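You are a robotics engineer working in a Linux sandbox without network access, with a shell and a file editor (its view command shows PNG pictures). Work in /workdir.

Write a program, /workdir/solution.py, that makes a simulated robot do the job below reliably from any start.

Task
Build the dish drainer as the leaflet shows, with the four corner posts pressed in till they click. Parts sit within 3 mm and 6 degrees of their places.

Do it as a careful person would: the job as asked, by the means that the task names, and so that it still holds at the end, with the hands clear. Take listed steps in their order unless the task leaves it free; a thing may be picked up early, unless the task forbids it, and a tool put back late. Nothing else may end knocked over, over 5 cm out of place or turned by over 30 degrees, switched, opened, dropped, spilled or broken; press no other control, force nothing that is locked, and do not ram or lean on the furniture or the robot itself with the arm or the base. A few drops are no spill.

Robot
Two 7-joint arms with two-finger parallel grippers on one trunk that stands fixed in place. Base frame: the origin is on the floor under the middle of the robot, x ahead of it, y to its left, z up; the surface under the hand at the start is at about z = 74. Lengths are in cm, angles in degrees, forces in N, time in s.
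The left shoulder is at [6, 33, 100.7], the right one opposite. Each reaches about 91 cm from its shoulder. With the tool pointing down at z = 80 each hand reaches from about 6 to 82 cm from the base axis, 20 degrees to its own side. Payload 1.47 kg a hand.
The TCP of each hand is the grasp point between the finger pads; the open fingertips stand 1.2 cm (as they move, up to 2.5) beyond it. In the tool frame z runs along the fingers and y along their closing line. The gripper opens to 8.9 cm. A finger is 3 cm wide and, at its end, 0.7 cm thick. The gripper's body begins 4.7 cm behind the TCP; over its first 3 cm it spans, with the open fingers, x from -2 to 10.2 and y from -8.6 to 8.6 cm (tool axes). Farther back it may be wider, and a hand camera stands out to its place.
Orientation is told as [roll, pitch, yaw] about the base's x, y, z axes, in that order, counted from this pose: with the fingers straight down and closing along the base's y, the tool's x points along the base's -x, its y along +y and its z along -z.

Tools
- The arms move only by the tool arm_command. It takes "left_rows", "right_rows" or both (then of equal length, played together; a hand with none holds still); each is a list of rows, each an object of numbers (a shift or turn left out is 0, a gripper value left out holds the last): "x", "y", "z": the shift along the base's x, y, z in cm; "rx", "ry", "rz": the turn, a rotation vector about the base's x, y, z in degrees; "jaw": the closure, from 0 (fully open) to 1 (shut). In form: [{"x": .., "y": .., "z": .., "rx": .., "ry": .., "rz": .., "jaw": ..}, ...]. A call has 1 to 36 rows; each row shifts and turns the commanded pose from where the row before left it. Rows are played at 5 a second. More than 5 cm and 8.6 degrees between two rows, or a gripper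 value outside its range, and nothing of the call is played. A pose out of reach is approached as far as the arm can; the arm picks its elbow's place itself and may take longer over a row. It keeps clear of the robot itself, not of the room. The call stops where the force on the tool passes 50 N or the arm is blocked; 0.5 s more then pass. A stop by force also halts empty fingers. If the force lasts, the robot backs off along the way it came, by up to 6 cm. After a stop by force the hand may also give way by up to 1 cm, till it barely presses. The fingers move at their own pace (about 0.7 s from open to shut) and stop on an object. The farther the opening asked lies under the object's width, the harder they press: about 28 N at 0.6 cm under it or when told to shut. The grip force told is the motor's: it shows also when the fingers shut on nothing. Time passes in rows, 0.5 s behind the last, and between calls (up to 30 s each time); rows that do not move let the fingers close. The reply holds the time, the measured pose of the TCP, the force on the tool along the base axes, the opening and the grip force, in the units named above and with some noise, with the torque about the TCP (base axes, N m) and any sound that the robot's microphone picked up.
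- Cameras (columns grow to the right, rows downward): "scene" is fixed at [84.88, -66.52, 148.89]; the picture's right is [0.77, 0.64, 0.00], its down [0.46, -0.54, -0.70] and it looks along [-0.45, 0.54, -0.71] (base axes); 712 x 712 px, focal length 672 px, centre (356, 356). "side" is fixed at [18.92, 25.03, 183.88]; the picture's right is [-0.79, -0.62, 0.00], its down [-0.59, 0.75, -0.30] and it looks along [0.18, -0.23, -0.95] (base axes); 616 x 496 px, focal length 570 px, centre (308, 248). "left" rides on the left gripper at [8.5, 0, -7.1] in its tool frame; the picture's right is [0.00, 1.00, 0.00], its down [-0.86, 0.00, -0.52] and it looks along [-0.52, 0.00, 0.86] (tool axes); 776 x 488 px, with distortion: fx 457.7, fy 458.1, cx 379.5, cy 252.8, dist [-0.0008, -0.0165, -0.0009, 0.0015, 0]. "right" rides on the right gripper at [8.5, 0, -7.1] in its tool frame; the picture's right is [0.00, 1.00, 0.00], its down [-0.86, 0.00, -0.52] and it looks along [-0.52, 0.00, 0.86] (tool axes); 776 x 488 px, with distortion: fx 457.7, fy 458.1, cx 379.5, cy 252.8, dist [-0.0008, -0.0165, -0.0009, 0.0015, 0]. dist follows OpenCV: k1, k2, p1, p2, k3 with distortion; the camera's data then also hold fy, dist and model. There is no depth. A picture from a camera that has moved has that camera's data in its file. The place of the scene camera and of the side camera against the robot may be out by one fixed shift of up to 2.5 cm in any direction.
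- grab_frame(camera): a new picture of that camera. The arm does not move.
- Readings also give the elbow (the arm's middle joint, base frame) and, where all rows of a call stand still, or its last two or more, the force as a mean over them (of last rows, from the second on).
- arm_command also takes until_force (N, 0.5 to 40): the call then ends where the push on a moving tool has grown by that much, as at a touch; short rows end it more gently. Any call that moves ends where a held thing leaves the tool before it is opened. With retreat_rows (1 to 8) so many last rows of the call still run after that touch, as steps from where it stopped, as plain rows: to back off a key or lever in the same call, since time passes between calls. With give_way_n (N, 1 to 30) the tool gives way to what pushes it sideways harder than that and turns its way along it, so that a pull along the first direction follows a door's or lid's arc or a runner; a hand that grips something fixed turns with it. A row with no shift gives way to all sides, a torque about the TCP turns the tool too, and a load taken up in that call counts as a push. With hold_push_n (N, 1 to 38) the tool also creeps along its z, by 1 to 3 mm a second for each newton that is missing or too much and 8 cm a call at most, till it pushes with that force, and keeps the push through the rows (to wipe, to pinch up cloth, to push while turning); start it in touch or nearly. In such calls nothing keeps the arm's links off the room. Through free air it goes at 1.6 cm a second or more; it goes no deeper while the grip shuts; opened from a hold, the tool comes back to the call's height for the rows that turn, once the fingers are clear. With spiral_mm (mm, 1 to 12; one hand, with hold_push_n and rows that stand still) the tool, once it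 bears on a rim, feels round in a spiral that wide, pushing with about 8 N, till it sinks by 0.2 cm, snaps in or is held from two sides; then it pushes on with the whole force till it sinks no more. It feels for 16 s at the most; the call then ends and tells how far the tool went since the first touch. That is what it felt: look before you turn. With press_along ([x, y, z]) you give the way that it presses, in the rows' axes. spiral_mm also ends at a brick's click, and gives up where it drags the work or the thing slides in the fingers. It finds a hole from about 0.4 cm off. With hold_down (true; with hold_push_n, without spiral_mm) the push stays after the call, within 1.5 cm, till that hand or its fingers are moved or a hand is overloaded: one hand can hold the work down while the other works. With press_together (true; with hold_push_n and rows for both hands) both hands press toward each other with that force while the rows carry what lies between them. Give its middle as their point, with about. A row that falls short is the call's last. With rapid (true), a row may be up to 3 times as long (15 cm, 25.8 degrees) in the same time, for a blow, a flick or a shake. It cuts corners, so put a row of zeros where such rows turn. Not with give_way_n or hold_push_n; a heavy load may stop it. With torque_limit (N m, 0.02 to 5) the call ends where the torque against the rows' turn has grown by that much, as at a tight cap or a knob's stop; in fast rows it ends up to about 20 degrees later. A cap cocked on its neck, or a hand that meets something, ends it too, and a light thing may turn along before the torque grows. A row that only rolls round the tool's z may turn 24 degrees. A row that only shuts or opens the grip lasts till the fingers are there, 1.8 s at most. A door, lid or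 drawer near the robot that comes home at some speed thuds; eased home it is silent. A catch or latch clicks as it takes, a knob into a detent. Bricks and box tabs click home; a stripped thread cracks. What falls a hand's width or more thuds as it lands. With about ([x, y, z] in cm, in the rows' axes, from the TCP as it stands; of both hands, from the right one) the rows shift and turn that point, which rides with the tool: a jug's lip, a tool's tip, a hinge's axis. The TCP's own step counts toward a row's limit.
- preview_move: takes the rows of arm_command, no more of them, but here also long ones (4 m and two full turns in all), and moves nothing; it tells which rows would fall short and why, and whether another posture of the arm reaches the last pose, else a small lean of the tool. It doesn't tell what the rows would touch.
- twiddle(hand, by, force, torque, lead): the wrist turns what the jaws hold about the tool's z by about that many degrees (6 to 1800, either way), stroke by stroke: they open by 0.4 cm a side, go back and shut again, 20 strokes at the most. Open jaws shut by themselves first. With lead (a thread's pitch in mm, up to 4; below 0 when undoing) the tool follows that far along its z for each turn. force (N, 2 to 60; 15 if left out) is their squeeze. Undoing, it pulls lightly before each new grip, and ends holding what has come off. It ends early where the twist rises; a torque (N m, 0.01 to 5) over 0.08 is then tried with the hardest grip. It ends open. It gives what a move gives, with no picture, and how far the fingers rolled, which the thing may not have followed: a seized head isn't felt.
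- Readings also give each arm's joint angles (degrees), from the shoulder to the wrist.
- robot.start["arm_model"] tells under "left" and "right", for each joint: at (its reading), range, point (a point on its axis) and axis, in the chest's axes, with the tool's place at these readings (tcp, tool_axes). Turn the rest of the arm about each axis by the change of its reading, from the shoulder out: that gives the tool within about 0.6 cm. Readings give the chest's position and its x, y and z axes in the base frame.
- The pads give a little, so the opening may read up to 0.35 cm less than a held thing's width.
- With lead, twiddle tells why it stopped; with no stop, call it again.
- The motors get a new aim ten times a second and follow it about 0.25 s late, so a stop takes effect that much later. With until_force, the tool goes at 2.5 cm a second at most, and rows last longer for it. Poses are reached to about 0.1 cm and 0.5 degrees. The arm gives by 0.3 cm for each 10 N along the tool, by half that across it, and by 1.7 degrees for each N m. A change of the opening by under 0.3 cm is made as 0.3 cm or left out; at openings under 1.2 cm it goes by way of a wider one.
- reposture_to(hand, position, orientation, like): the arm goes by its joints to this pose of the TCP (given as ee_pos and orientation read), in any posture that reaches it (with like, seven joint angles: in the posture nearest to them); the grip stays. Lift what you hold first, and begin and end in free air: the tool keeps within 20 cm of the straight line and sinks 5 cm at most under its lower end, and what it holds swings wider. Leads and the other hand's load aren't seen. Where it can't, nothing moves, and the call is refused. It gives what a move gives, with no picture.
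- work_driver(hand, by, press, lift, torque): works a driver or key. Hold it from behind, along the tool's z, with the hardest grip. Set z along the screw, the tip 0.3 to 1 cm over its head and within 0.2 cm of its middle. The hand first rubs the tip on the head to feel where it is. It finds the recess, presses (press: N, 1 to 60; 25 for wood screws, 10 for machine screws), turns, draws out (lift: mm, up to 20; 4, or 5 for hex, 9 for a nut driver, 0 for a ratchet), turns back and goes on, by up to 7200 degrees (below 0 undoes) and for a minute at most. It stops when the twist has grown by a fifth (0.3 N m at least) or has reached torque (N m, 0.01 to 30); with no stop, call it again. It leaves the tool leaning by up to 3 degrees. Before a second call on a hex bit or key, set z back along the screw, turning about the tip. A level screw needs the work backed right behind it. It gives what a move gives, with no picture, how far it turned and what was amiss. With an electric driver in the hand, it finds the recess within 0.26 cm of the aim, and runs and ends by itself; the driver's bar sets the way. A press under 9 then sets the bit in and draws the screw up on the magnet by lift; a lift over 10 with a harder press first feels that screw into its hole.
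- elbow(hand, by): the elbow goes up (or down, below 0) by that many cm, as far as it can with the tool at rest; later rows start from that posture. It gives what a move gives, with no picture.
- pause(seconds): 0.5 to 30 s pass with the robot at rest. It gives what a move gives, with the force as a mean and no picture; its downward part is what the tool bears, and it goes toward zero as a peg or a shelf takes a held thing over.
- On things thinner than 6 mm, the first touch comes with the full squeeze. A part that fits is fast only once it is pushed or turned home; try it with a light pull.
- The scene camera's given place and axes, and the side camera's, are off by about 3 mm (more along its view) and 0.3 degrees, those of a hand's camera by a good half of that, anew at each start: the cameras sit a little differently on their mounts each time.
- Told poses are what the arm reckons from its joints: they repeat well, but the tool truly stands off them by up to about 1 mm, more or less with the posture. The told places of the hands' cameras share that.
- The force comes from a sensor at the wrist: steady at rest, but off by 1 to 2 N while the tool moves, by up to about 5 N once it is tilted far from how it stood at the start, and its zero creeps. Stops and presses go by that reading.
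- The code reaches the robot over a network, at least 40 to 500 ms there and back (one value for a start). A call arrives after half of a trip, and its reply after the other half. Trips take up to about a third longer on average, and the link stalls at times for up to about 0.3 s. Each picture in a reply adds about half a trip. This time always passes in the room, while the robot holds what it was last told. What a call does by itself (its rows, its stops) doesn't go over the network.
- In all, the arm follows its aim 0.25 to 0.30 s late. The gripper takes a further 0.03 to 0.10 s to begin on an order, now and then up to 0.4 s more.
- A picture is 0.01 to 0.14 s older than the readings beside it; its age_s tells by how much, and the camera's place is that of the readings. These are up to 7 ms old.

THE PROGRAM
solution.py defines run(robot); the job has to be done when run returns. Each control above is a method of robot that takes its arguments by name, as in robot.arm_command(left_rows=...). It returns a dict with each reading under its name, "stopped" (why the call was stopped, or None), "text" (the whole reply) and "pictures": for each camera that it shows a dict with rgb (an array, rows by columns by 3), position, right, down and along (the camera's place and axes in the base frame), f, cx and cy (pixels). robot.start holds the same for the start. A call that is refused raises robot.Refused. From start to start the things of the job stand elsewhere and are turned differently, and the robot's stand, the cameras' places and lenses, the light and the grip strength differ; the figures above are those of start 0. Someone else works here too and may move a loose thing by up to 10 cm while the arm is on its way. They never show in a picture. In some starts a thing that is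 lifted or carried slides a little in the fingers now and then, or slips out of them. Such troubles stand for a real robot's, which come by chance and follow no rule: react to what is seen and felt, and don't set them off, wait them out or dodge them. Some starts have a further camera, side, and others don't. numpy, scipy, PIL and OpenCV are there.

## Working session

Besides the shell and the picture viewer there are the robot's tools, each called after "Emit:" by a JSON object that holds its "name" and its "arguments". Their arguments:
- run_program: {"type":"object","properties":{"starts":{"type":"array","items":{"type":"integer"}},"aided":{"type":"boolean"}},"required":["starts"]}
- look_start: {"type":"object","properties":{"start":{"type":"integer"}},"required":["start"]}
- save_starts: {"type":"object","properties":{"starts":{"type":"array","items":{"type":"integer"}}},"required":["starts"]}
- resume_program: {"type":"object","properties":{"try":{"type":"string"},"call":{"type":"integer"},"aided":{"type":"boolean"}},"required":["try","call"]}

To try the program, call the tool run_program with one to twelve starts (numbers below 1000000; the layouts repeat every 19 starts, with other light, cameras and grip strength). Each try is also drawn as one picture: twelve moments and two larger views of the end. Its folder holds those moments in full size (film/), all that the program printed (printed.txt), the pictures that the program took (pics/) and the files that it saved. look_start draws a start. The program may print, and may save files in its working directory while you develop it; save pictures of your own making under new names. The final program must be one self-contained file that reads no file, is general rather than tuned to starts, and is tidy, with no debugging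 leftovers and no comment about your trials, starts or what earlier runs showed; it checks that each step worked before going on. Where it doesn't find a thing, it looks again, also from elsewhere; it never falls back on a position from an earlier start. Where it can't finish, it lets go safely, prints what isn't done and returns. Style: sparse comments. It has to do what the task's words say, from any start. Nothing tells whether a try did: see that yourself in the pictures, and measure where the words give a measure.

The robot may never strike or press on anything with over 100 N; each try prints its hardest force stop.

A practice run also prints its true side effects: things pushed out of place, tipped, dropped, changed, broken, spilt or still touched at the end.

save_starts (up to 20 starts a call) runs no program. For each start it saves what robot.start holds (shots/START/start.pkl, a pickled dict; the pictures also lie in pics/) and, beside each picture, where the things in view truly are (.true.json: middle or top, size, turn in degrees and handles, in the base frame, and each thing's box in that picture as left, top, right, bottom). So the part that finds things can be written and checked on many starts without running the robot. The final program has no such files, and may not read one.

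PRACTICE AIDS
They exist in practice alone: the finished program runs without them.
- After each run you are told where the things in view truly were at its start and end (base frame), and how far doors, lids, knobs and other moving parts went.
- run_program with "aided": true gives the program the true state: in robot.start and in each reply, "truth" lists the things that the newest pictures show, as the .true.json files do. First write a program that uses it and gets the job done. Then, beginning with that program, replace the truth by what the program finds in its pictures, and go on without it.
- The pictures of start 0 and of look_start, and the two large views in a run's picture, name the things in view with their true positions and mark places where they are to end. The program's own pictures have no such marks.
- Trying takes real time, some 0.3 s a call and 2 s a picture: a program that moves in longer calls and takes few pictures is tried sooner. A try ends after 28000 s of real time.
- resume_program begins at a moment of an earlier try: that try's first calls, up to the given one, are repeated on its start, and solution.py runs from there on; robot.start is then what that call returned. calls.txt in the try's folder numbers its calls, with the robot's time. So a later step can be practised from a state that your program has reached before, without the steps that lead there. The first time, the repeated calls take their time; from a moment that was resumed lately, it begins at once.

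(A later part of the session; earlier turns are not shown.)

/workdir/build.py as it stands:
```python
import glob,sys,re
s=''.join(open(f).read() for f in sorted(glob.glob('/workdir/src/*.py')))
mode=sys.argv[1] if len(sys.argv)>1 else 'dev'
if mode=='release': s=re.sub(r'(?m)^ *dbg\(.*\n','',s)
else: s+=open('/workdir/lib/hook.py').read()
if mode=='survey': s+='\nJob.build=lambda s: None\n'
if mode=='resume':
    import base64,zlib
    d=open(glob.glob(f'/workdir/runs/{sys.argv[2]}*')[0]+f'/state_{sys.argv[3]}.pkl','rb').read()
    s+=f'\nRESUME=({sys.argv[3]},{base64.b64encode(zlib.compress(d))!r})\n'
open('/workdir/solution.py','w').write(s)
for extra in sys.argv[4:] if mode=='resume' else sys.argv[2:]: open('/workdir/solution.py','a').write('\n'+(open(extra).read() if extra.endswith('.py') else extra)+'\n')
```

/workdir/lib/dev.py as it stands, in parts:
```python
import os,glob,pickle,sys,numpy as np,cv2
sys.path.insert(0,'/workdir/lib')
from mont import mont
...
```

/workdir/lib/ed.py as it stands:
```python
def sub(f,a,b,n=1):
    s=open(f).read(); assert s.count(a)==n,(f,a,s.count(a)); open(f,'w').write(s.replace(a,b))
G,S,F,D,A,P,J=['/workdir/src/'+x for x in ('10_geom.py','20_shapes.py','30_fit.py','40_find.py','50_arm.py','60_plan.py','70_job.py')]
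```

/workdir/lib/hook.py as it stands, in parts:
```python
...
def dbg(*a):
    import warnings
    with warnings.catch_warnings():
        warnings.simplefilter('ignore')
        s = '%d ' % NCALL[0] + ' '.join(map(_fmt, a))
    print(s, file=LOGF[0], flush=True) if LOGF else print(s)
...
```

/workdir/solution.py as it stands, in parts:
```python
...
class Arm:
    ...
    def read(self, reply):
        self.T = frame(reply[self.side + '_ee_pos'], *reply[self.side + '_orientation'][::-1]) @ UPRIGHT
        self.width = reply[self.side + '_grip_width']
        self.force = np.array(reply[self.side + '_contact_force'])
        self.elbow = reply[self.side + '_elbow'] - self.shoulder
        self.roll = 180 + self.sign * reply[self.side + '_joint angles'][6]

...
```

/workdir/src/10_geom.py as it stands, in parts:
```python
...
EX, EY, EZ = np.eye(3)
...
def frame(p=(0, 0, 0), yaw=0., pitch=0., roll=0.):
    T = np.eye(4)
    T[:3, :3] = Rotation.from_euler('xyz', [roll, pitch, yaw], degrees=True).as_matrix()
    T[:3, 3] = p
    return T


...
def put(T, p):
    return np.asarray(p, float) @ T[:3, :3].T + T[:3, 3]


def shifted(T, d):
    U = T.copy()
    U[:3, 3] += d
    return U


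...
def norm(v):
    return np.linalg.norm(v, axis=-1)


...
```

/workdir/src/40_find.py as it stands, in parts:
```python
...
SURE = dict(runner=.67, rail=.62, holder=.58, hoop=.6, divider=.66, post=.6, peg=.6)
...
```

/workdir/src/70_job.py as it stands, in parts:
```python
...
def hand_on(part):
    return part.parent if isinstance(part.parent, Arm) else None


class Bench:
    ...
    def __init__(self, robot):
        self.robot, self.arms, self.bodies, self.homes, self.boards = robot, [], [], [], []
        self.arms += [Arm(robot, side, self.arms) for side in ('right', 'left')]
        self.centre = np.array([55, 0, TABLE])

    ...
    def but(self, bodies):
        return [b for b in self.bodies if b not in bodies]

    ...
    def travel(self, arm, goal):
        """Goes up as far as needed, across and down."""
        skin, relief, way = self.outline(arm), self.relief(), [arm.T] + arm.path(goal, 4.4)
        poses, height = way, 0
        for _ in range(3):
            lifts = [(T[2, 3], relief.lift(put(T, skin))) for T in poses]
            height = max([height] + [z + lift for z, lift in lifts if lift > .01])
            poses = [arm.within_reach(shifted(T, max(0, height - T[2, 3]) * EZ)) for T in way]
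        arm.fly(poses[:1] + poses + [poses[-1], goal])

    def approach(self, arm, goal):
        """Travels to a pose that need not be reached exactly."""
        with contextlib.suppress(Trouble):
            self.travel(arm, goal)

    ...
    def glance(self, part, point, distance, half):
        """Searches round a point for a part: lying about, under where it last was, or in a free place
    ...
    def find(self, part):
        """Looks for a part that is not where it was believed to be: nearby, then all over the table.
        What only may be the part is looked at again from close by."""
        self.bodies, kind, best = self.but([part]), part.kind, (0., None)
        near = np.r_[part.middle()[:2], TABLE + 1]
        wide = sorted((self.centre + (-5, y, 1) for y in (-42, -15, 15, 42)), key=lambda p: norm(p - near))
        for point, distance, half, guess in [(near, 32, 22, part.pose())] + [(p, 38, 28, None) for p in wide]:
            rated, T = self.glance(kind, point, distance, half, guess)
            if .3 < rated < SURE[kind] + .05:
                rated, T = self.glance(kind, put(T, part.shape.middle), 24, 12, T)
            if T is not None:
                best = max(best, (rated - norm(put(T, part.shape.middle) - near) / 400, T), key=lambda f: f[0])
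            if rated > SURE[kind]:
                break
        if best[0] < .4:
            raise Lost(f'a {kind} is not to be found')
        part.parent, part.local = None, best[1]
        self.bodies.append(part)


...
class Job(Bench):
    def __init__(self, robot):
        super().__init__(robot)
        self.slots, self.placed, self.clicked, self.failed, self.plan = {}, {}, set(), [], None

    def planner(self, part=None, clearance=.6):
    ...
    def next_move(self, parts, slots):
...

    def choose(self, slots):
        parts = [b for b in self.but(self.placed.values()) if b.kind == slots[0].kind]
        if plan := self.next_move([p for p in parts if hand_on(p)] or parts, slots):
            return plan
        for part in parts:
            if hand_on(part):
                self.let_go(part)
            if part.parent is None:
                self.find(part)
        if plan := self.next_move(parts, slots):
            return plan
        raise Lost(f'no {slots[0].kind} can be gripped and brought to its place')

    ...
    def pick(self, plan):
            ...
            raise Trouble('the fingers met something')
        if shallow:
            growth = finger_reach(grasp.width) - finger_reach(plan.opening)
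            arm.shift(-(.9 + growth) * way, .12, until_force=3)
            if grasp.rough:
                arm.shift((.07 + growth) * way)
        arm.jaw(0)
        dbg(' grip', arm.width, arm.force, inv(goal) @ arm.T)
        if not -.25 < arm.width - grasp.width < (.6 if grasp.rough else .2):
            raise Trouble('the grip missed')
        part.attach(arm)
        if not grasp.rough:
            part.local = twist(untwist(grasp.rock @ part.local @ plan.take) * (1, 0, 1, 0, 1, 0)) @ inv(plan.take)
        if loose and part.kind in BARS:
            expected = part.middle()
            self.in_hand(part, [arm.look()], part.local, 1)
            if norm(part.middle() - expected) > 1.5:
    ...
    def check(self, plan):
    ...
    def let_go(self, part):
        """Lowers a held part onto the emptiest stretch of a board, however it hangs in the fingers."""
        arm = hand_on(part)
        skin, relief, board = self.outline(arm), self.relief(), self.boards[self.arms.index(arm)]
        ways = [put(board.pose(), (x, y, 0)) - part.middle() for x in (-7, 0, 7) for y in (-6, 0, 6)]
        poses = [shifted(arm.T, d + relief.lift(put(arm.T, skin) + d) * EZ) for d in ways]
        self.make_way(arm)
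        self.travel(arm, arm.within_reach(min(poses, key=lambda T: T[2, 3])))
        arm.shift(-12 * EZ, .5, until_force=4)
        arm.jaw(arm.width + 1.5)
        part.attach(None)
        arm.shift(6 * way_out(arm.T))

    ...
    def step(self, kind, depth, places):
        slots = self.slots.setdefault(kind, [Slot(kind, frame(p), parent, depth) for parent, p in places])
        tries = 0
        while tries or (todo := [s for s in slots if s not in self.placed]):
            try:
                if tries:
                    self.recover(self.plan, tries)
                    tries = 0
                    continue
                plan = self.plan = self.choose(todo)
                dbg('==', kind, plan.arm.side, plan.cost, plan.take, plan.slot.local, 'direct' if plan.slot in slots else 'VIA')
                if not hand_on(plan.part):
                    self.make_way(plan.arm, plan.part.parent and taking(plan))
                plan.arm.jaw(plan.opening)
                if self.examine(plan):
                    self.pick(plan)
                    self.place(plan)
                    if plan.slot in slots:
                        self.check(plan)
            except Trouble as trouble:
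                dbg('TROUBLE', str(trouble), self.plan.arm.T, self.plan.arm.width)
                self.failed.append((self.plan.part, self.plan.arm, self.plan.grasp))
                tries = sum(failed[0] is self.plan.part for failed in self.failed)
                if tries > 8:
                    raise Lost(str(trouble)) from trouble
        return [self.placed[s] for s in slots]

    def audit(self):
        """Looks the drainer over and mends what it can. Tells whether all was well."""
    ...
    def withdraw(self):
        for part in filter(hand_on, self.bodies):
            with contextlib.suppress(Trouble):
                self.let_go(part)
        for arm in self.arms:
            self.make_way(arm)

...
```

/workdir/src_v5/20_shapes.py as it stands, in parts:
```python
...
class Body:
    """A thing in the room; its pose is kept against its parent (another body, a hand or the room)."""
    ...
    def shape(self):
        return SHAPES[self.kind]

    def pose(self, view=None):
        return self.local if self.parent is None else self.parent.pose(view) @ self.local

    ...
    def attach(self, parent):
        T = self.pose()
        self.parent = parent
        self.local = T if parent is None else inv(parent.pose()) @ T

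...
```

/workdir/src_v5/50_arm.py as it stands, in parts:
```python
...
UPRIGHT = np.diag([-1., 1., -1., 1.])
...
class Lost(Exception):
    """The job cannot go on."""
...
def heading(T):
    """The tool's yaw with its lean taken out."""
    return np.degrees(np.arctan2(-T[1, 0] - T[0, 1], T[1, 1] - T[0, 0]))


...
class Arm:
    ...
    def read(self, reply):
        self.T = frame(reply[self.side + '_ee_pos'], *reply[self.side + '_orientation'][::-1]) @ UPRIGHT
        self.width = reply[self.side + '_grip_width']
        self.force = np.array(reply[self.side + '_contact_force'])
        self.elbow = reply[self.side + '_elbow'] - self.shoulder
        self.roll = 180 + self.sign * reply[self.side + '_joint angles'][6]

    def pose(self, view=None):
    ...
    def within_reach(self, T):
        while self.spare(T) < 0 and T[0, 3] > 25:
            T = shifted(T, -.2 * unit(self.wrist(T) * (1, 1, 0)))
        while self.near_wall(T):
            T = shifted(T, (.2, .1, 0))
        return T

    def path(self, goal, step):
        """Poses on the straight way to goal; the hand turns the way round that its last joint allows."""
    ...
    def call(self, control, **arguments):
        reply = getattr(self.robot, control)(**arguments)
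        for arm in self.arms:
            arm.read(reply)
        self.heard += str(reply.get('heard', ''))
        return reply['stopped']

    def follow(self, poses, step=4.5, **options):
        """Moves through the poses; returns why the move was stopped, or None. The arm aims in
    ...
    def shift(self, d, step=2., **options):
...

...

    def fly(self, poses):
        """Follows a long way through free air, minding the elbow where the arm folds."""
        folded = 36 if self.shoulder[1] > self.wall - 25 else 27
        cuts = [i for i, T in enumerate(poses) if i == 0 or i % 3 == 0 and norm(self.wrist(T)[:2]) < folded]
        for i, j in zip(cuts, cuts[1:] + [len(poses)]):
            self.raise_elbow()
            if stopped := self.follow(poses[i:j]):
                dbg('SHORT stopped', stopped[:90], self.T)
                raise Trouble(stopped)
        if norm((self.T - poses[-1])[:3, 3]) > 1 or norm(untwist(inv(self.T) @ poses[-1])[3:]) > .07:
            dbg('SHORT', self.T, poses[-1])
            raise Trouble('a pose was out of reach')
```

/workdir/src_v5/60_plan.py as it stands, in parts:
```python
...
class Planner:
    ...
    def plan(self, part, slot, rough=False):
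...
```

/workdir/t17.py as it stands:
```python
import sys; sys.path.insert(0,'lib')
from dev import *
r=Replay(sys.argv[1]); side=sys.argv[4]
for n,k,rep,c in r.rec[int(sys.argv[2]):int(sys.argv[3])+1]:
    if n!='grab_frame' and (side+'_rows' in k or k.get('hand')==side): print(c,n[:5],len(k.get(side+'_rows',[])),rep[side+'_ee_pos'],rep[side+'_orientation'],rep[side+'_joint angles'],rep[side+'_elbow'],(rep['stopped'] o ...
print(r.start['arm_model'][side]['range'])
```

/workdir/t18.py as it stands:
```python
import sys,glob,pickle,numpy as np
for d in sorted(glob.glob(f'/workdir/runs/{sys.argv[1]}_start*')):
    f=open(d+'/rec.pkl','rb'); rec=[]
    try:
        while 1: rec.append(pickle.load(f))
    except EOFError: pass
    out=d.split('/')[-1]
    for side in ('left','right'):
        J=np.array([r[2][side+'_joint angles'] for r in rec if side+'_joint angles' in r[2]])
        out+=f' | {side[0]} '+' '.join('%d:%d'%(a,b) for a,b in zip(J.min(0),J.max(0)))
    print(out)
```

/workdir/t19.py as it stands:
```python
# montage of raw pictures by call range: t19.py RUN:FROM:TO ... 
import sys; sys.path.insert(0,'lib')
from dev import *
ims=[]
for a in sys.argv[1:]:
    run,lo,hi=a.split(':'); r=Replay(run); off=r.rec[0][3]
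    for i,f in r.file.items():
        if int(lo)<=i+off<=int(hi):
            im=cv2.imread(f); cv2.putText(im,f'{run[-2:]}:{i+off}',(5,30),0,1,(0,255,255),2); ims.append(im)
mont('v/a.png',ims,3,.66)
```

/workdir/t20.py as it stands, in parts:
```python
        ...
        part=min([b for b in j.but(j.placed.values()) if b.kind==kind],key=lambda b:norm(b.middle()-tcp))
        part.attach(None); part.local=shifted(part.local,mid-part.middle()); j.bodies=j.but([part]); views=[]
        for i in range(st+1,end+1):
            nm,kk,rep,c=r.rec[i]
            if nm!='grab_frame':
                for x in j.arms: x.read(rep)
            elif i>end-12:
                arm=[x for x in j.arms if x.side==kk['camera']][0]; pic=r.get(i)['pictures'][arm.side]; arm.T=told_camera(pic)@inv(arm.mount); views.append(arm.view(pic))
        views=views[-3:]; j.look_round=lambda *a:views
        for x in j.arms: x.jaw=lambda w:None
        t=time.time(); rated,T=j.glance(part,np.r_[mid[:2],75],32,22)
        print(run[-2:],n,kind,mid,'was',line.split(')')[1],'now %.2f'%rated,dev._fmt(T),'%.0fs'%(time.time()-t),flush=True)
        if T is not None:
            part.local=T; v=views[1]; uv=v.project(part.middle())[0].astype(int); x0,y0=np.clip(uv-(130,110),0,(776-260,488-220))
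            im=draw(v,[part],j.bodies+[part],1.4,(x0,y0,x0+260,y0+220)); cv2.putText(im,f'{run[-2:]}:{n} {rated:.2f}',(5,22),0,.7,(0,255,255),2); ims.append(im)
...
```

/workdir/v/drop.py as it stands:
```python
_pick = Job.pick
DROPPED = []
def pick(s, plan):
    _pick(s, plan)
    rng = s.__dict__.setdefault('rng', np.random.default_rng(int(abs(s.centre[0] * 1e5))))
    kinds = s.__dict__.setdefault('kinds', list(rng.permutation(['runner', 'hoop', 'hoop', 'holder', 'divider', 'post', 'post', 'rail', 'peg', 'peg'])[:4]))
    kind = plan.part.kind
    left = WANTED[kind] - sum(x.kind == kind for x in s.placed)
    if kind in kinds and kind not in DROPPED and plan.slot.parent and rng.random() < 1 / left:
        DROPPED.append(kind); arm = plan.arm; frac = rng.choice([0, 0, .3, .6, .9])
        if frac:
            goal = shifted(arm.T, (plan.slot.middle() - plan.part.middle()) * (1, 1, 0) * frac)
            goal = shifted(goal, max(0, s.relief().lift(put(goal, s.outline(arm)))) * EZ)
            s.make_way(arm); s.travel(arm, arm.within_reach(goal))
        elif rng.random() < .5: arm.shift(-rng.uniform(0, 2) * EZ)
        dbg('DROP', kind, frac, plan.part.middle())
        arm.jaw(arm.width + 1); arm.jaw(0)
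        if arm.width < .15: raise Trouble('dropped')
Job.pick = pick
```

View /workdir/v/a.png

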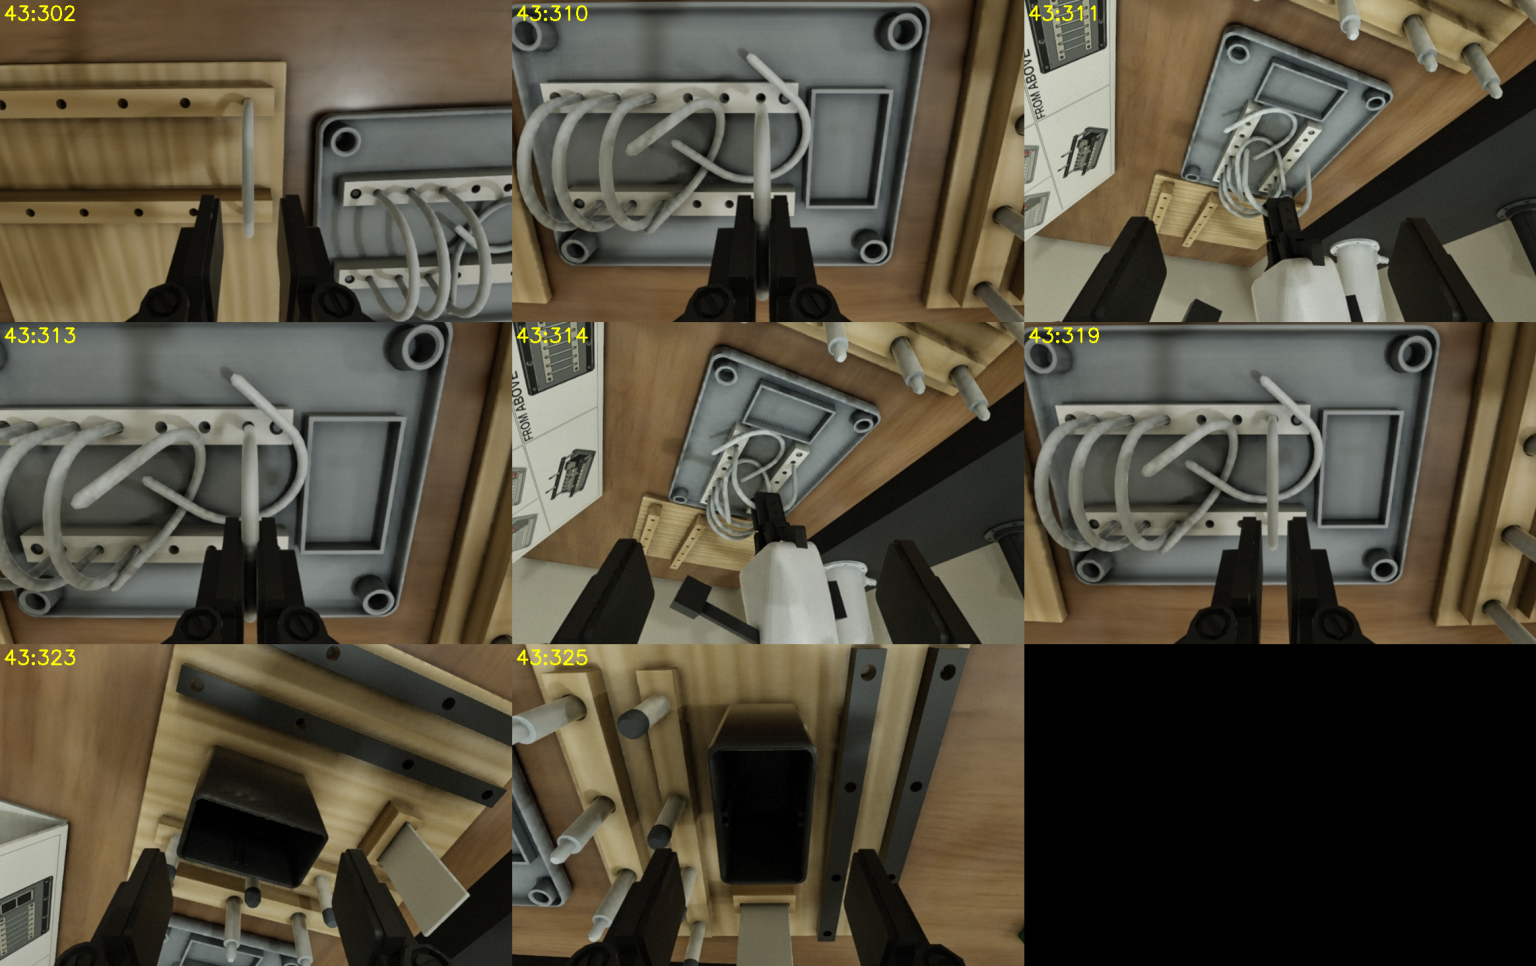

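```bash
cd /workdir; cat > /tmp/e.py <<'E'
import sys; sys.path.insert(0,'/workdir/lib')
from ed import *
sub(J,'''        self.bodies, kind, best = self.but([part]), part.kind, (0., None)
''','''        self.bodies, kind, found = self.but([part]), part.kind, []
''')
sub(J,'''        for point, distance, half, guess in [(near, 32, 22, part.pose())] + [(p, 38, 28, None) for p in wide]:
            rated, T = self.glance(kind, point, distance, half, guess)
            if .3 < rated < SURE[kind] + .05:
                rated, T = self.glance(kind, put(T, part.shape.middle), 24, 12, T)
            if T is not None:
                best = max(best, (rated - norm(put(T, part.shape.middle) - near) / 400, T), key=lambda f: f[0])
            if rated > SURE[kind]:
                break
        if best[0] < .4:
            raise Lost(f'a {kind} is not to be found')
        part.parent, part.local = None, best[1]
''','''        part.attach(None)
        for point, distance, half in [(near, 32, 22)] + [(p, 38, 28) for p in wide]:
            rated, T = self.glance(part, point, distance, half)
            if .3 < rated < SURE[kind] + .05:
                rated, T = self.glance(Body(kind, T), put(T, part.shape.middle), 24, 12)
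            if rated > SURE[kind] - .12:
                found.append((rated - norm(put(T, part.shape.middle) - near) / 400, T))
            if rated > SURE[kind]:
                break
        if not found:
            raise Lost(f'a {kind} is not to be found')
        part.local = max(found, key=lambda f: f[0])[1]
''')
sub(J,'''        self.robot, self.arms, self.bodies, self.homes, self.boards = robot, [], [], [], []
''','''        self.robot, self.arms, self.bodies, self.homes, self.boards, self.slots = robot, [], [], [], [], {}
''')
sub(J,'''        self.slots, self.placed, self.clicked, self.failed, self.plan = {}, {}, set(), [], None
''','''        self.placed, self.clicked, self.failed, self.plan = {}, set(), [], None
''')
sub(J,'''        """Goes up as far as needed, across and down."""
''','''        """Goes up as far as needed, across and down."""
        if arm.turned_over:
            arm.unwind()
''')
sub(A,'''        self.roll = 180 + self.sign * reply[self.side + '_joint angles'][6]
''','''        joints = reply[self.side + '_joint angles']
        self.roll, self.turned_over = 180 + self.sign * joints[6], max(abs(joints[2]), abs(joints[4])) > 98
''')
sub(A,'''    def fly(self, poses):''','''    def unwind(self):
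        """Rises and takes the plain posture again, after the shoulder or the wrist has turned over."""
        self.follow(self.path(self.within_reach(shifted(self.T, max(0, 104 - self.T[2, 3]) * EZ)), 4.4))
        bearing, winding = self.bearing(frame(self.T[:3, 3]) @ UPRIGHT), np.clip(self.winding(self.T), -150, 150)
        T = self.within_reach(frame(self.T[:3, 3], bearing + 180 + winding) @ UPRIGHT)
        with contextlib.suppress(self.robot.Refused):
            self.call('reposture_to', hand=self.side, position=T[:3, 3].tolist(), orientation=[0, 0, float(heading(T))],
                      like=[float(q) for q in (-self.sign * bearing, 0, 0, 110, 0, 70, self.sign * winding)])
        dbg('UNWIND', self.side, self.T, T, self.turned_over)

    def fly(self, poses):''')
sub(J,'''        if plan := self.next_move([p for p in parts if hand_on(p)] or parts, slots):
            return plan
''','''        troubled = [p for p in parts if self.troubles(p)]
        if plan := self.next_move([p for p in parts if hand_on(p)] or troubled or parts, slots):
            return plan
''')
sub(J,'''    def choose(self, slots):
''','''    def troubles(self, part):
        return sum(failed[0] is part for failed in self.failed)

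    def choose(self, slots):
        """The next move. A part that has fallen comes first, as it may lie in the way of others."""
''')
sub(J,'''                tries = sum(failed[0] is self.plan.part for failed in self.failed)
''','''                tries = self.troubles(self.plan.part)
''')
sub(J,'''                        self.check(plan)
''','''                        self.check(plan)
                        if self.troubles(plan.part):
                            self.audit()
''')
sub(J,'''        self.travel(arm, arm.within_reach(min(poses, key=lambda T: T[2, 3])))
        arm.shift(-12 * EZ, .5, until_force=4)
''','''        self.approach(arm, arm.within_reach(min(poses, key=lambda T: T[2, 3])))
        arm.shift(-18 * EZ, .5, until_force=4)
''')
sub(J,'''        for part in filter(hand_on, self.bodies):
            with contextlib.suppress(Trouble):
                self.let_go(part)
''','''        for part in filter(hand_on, self.bodies):
            self.let_go(part)
''')
sub(J,"(.6 if grasp.rough else .2)","(.6 if grasp.rough else .4 if grasp.shallow else .2)")
E
python /tmp/e.py
grep -n "grip" runs/019_start66*/log.txt | head -5
```

```text
58:43  grip 2.00 (-0.30 -0.30 0.00) <-0.04 0.06 -0.01|-0.2 0.0 0.0>
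73:72  grip 2.20 (-0.10 -0.20 0.80) <-0.03 0.11 0.15|-0.1 -0.0 -0.1>
74:72 TROUBLE the grip missed <82.45 33.82 76.93|-166.1 0.0 -92.1> 2.20
92:90  grip 2.08 (-0.20 -0.30 2.60) <-0.01 -0.05 -0.05|0.2 0.0 -0.1>
```

```bash
cd /workdir; sed -i "s/'peg', 'peg'\])\[:4\]/'peg', 'peg'])[:3]/" v/drop.py; python build.py dev v/drop.py; python -c "import ast;ast.parse(open('solution.py').read())"
```

```text
(no output)
```

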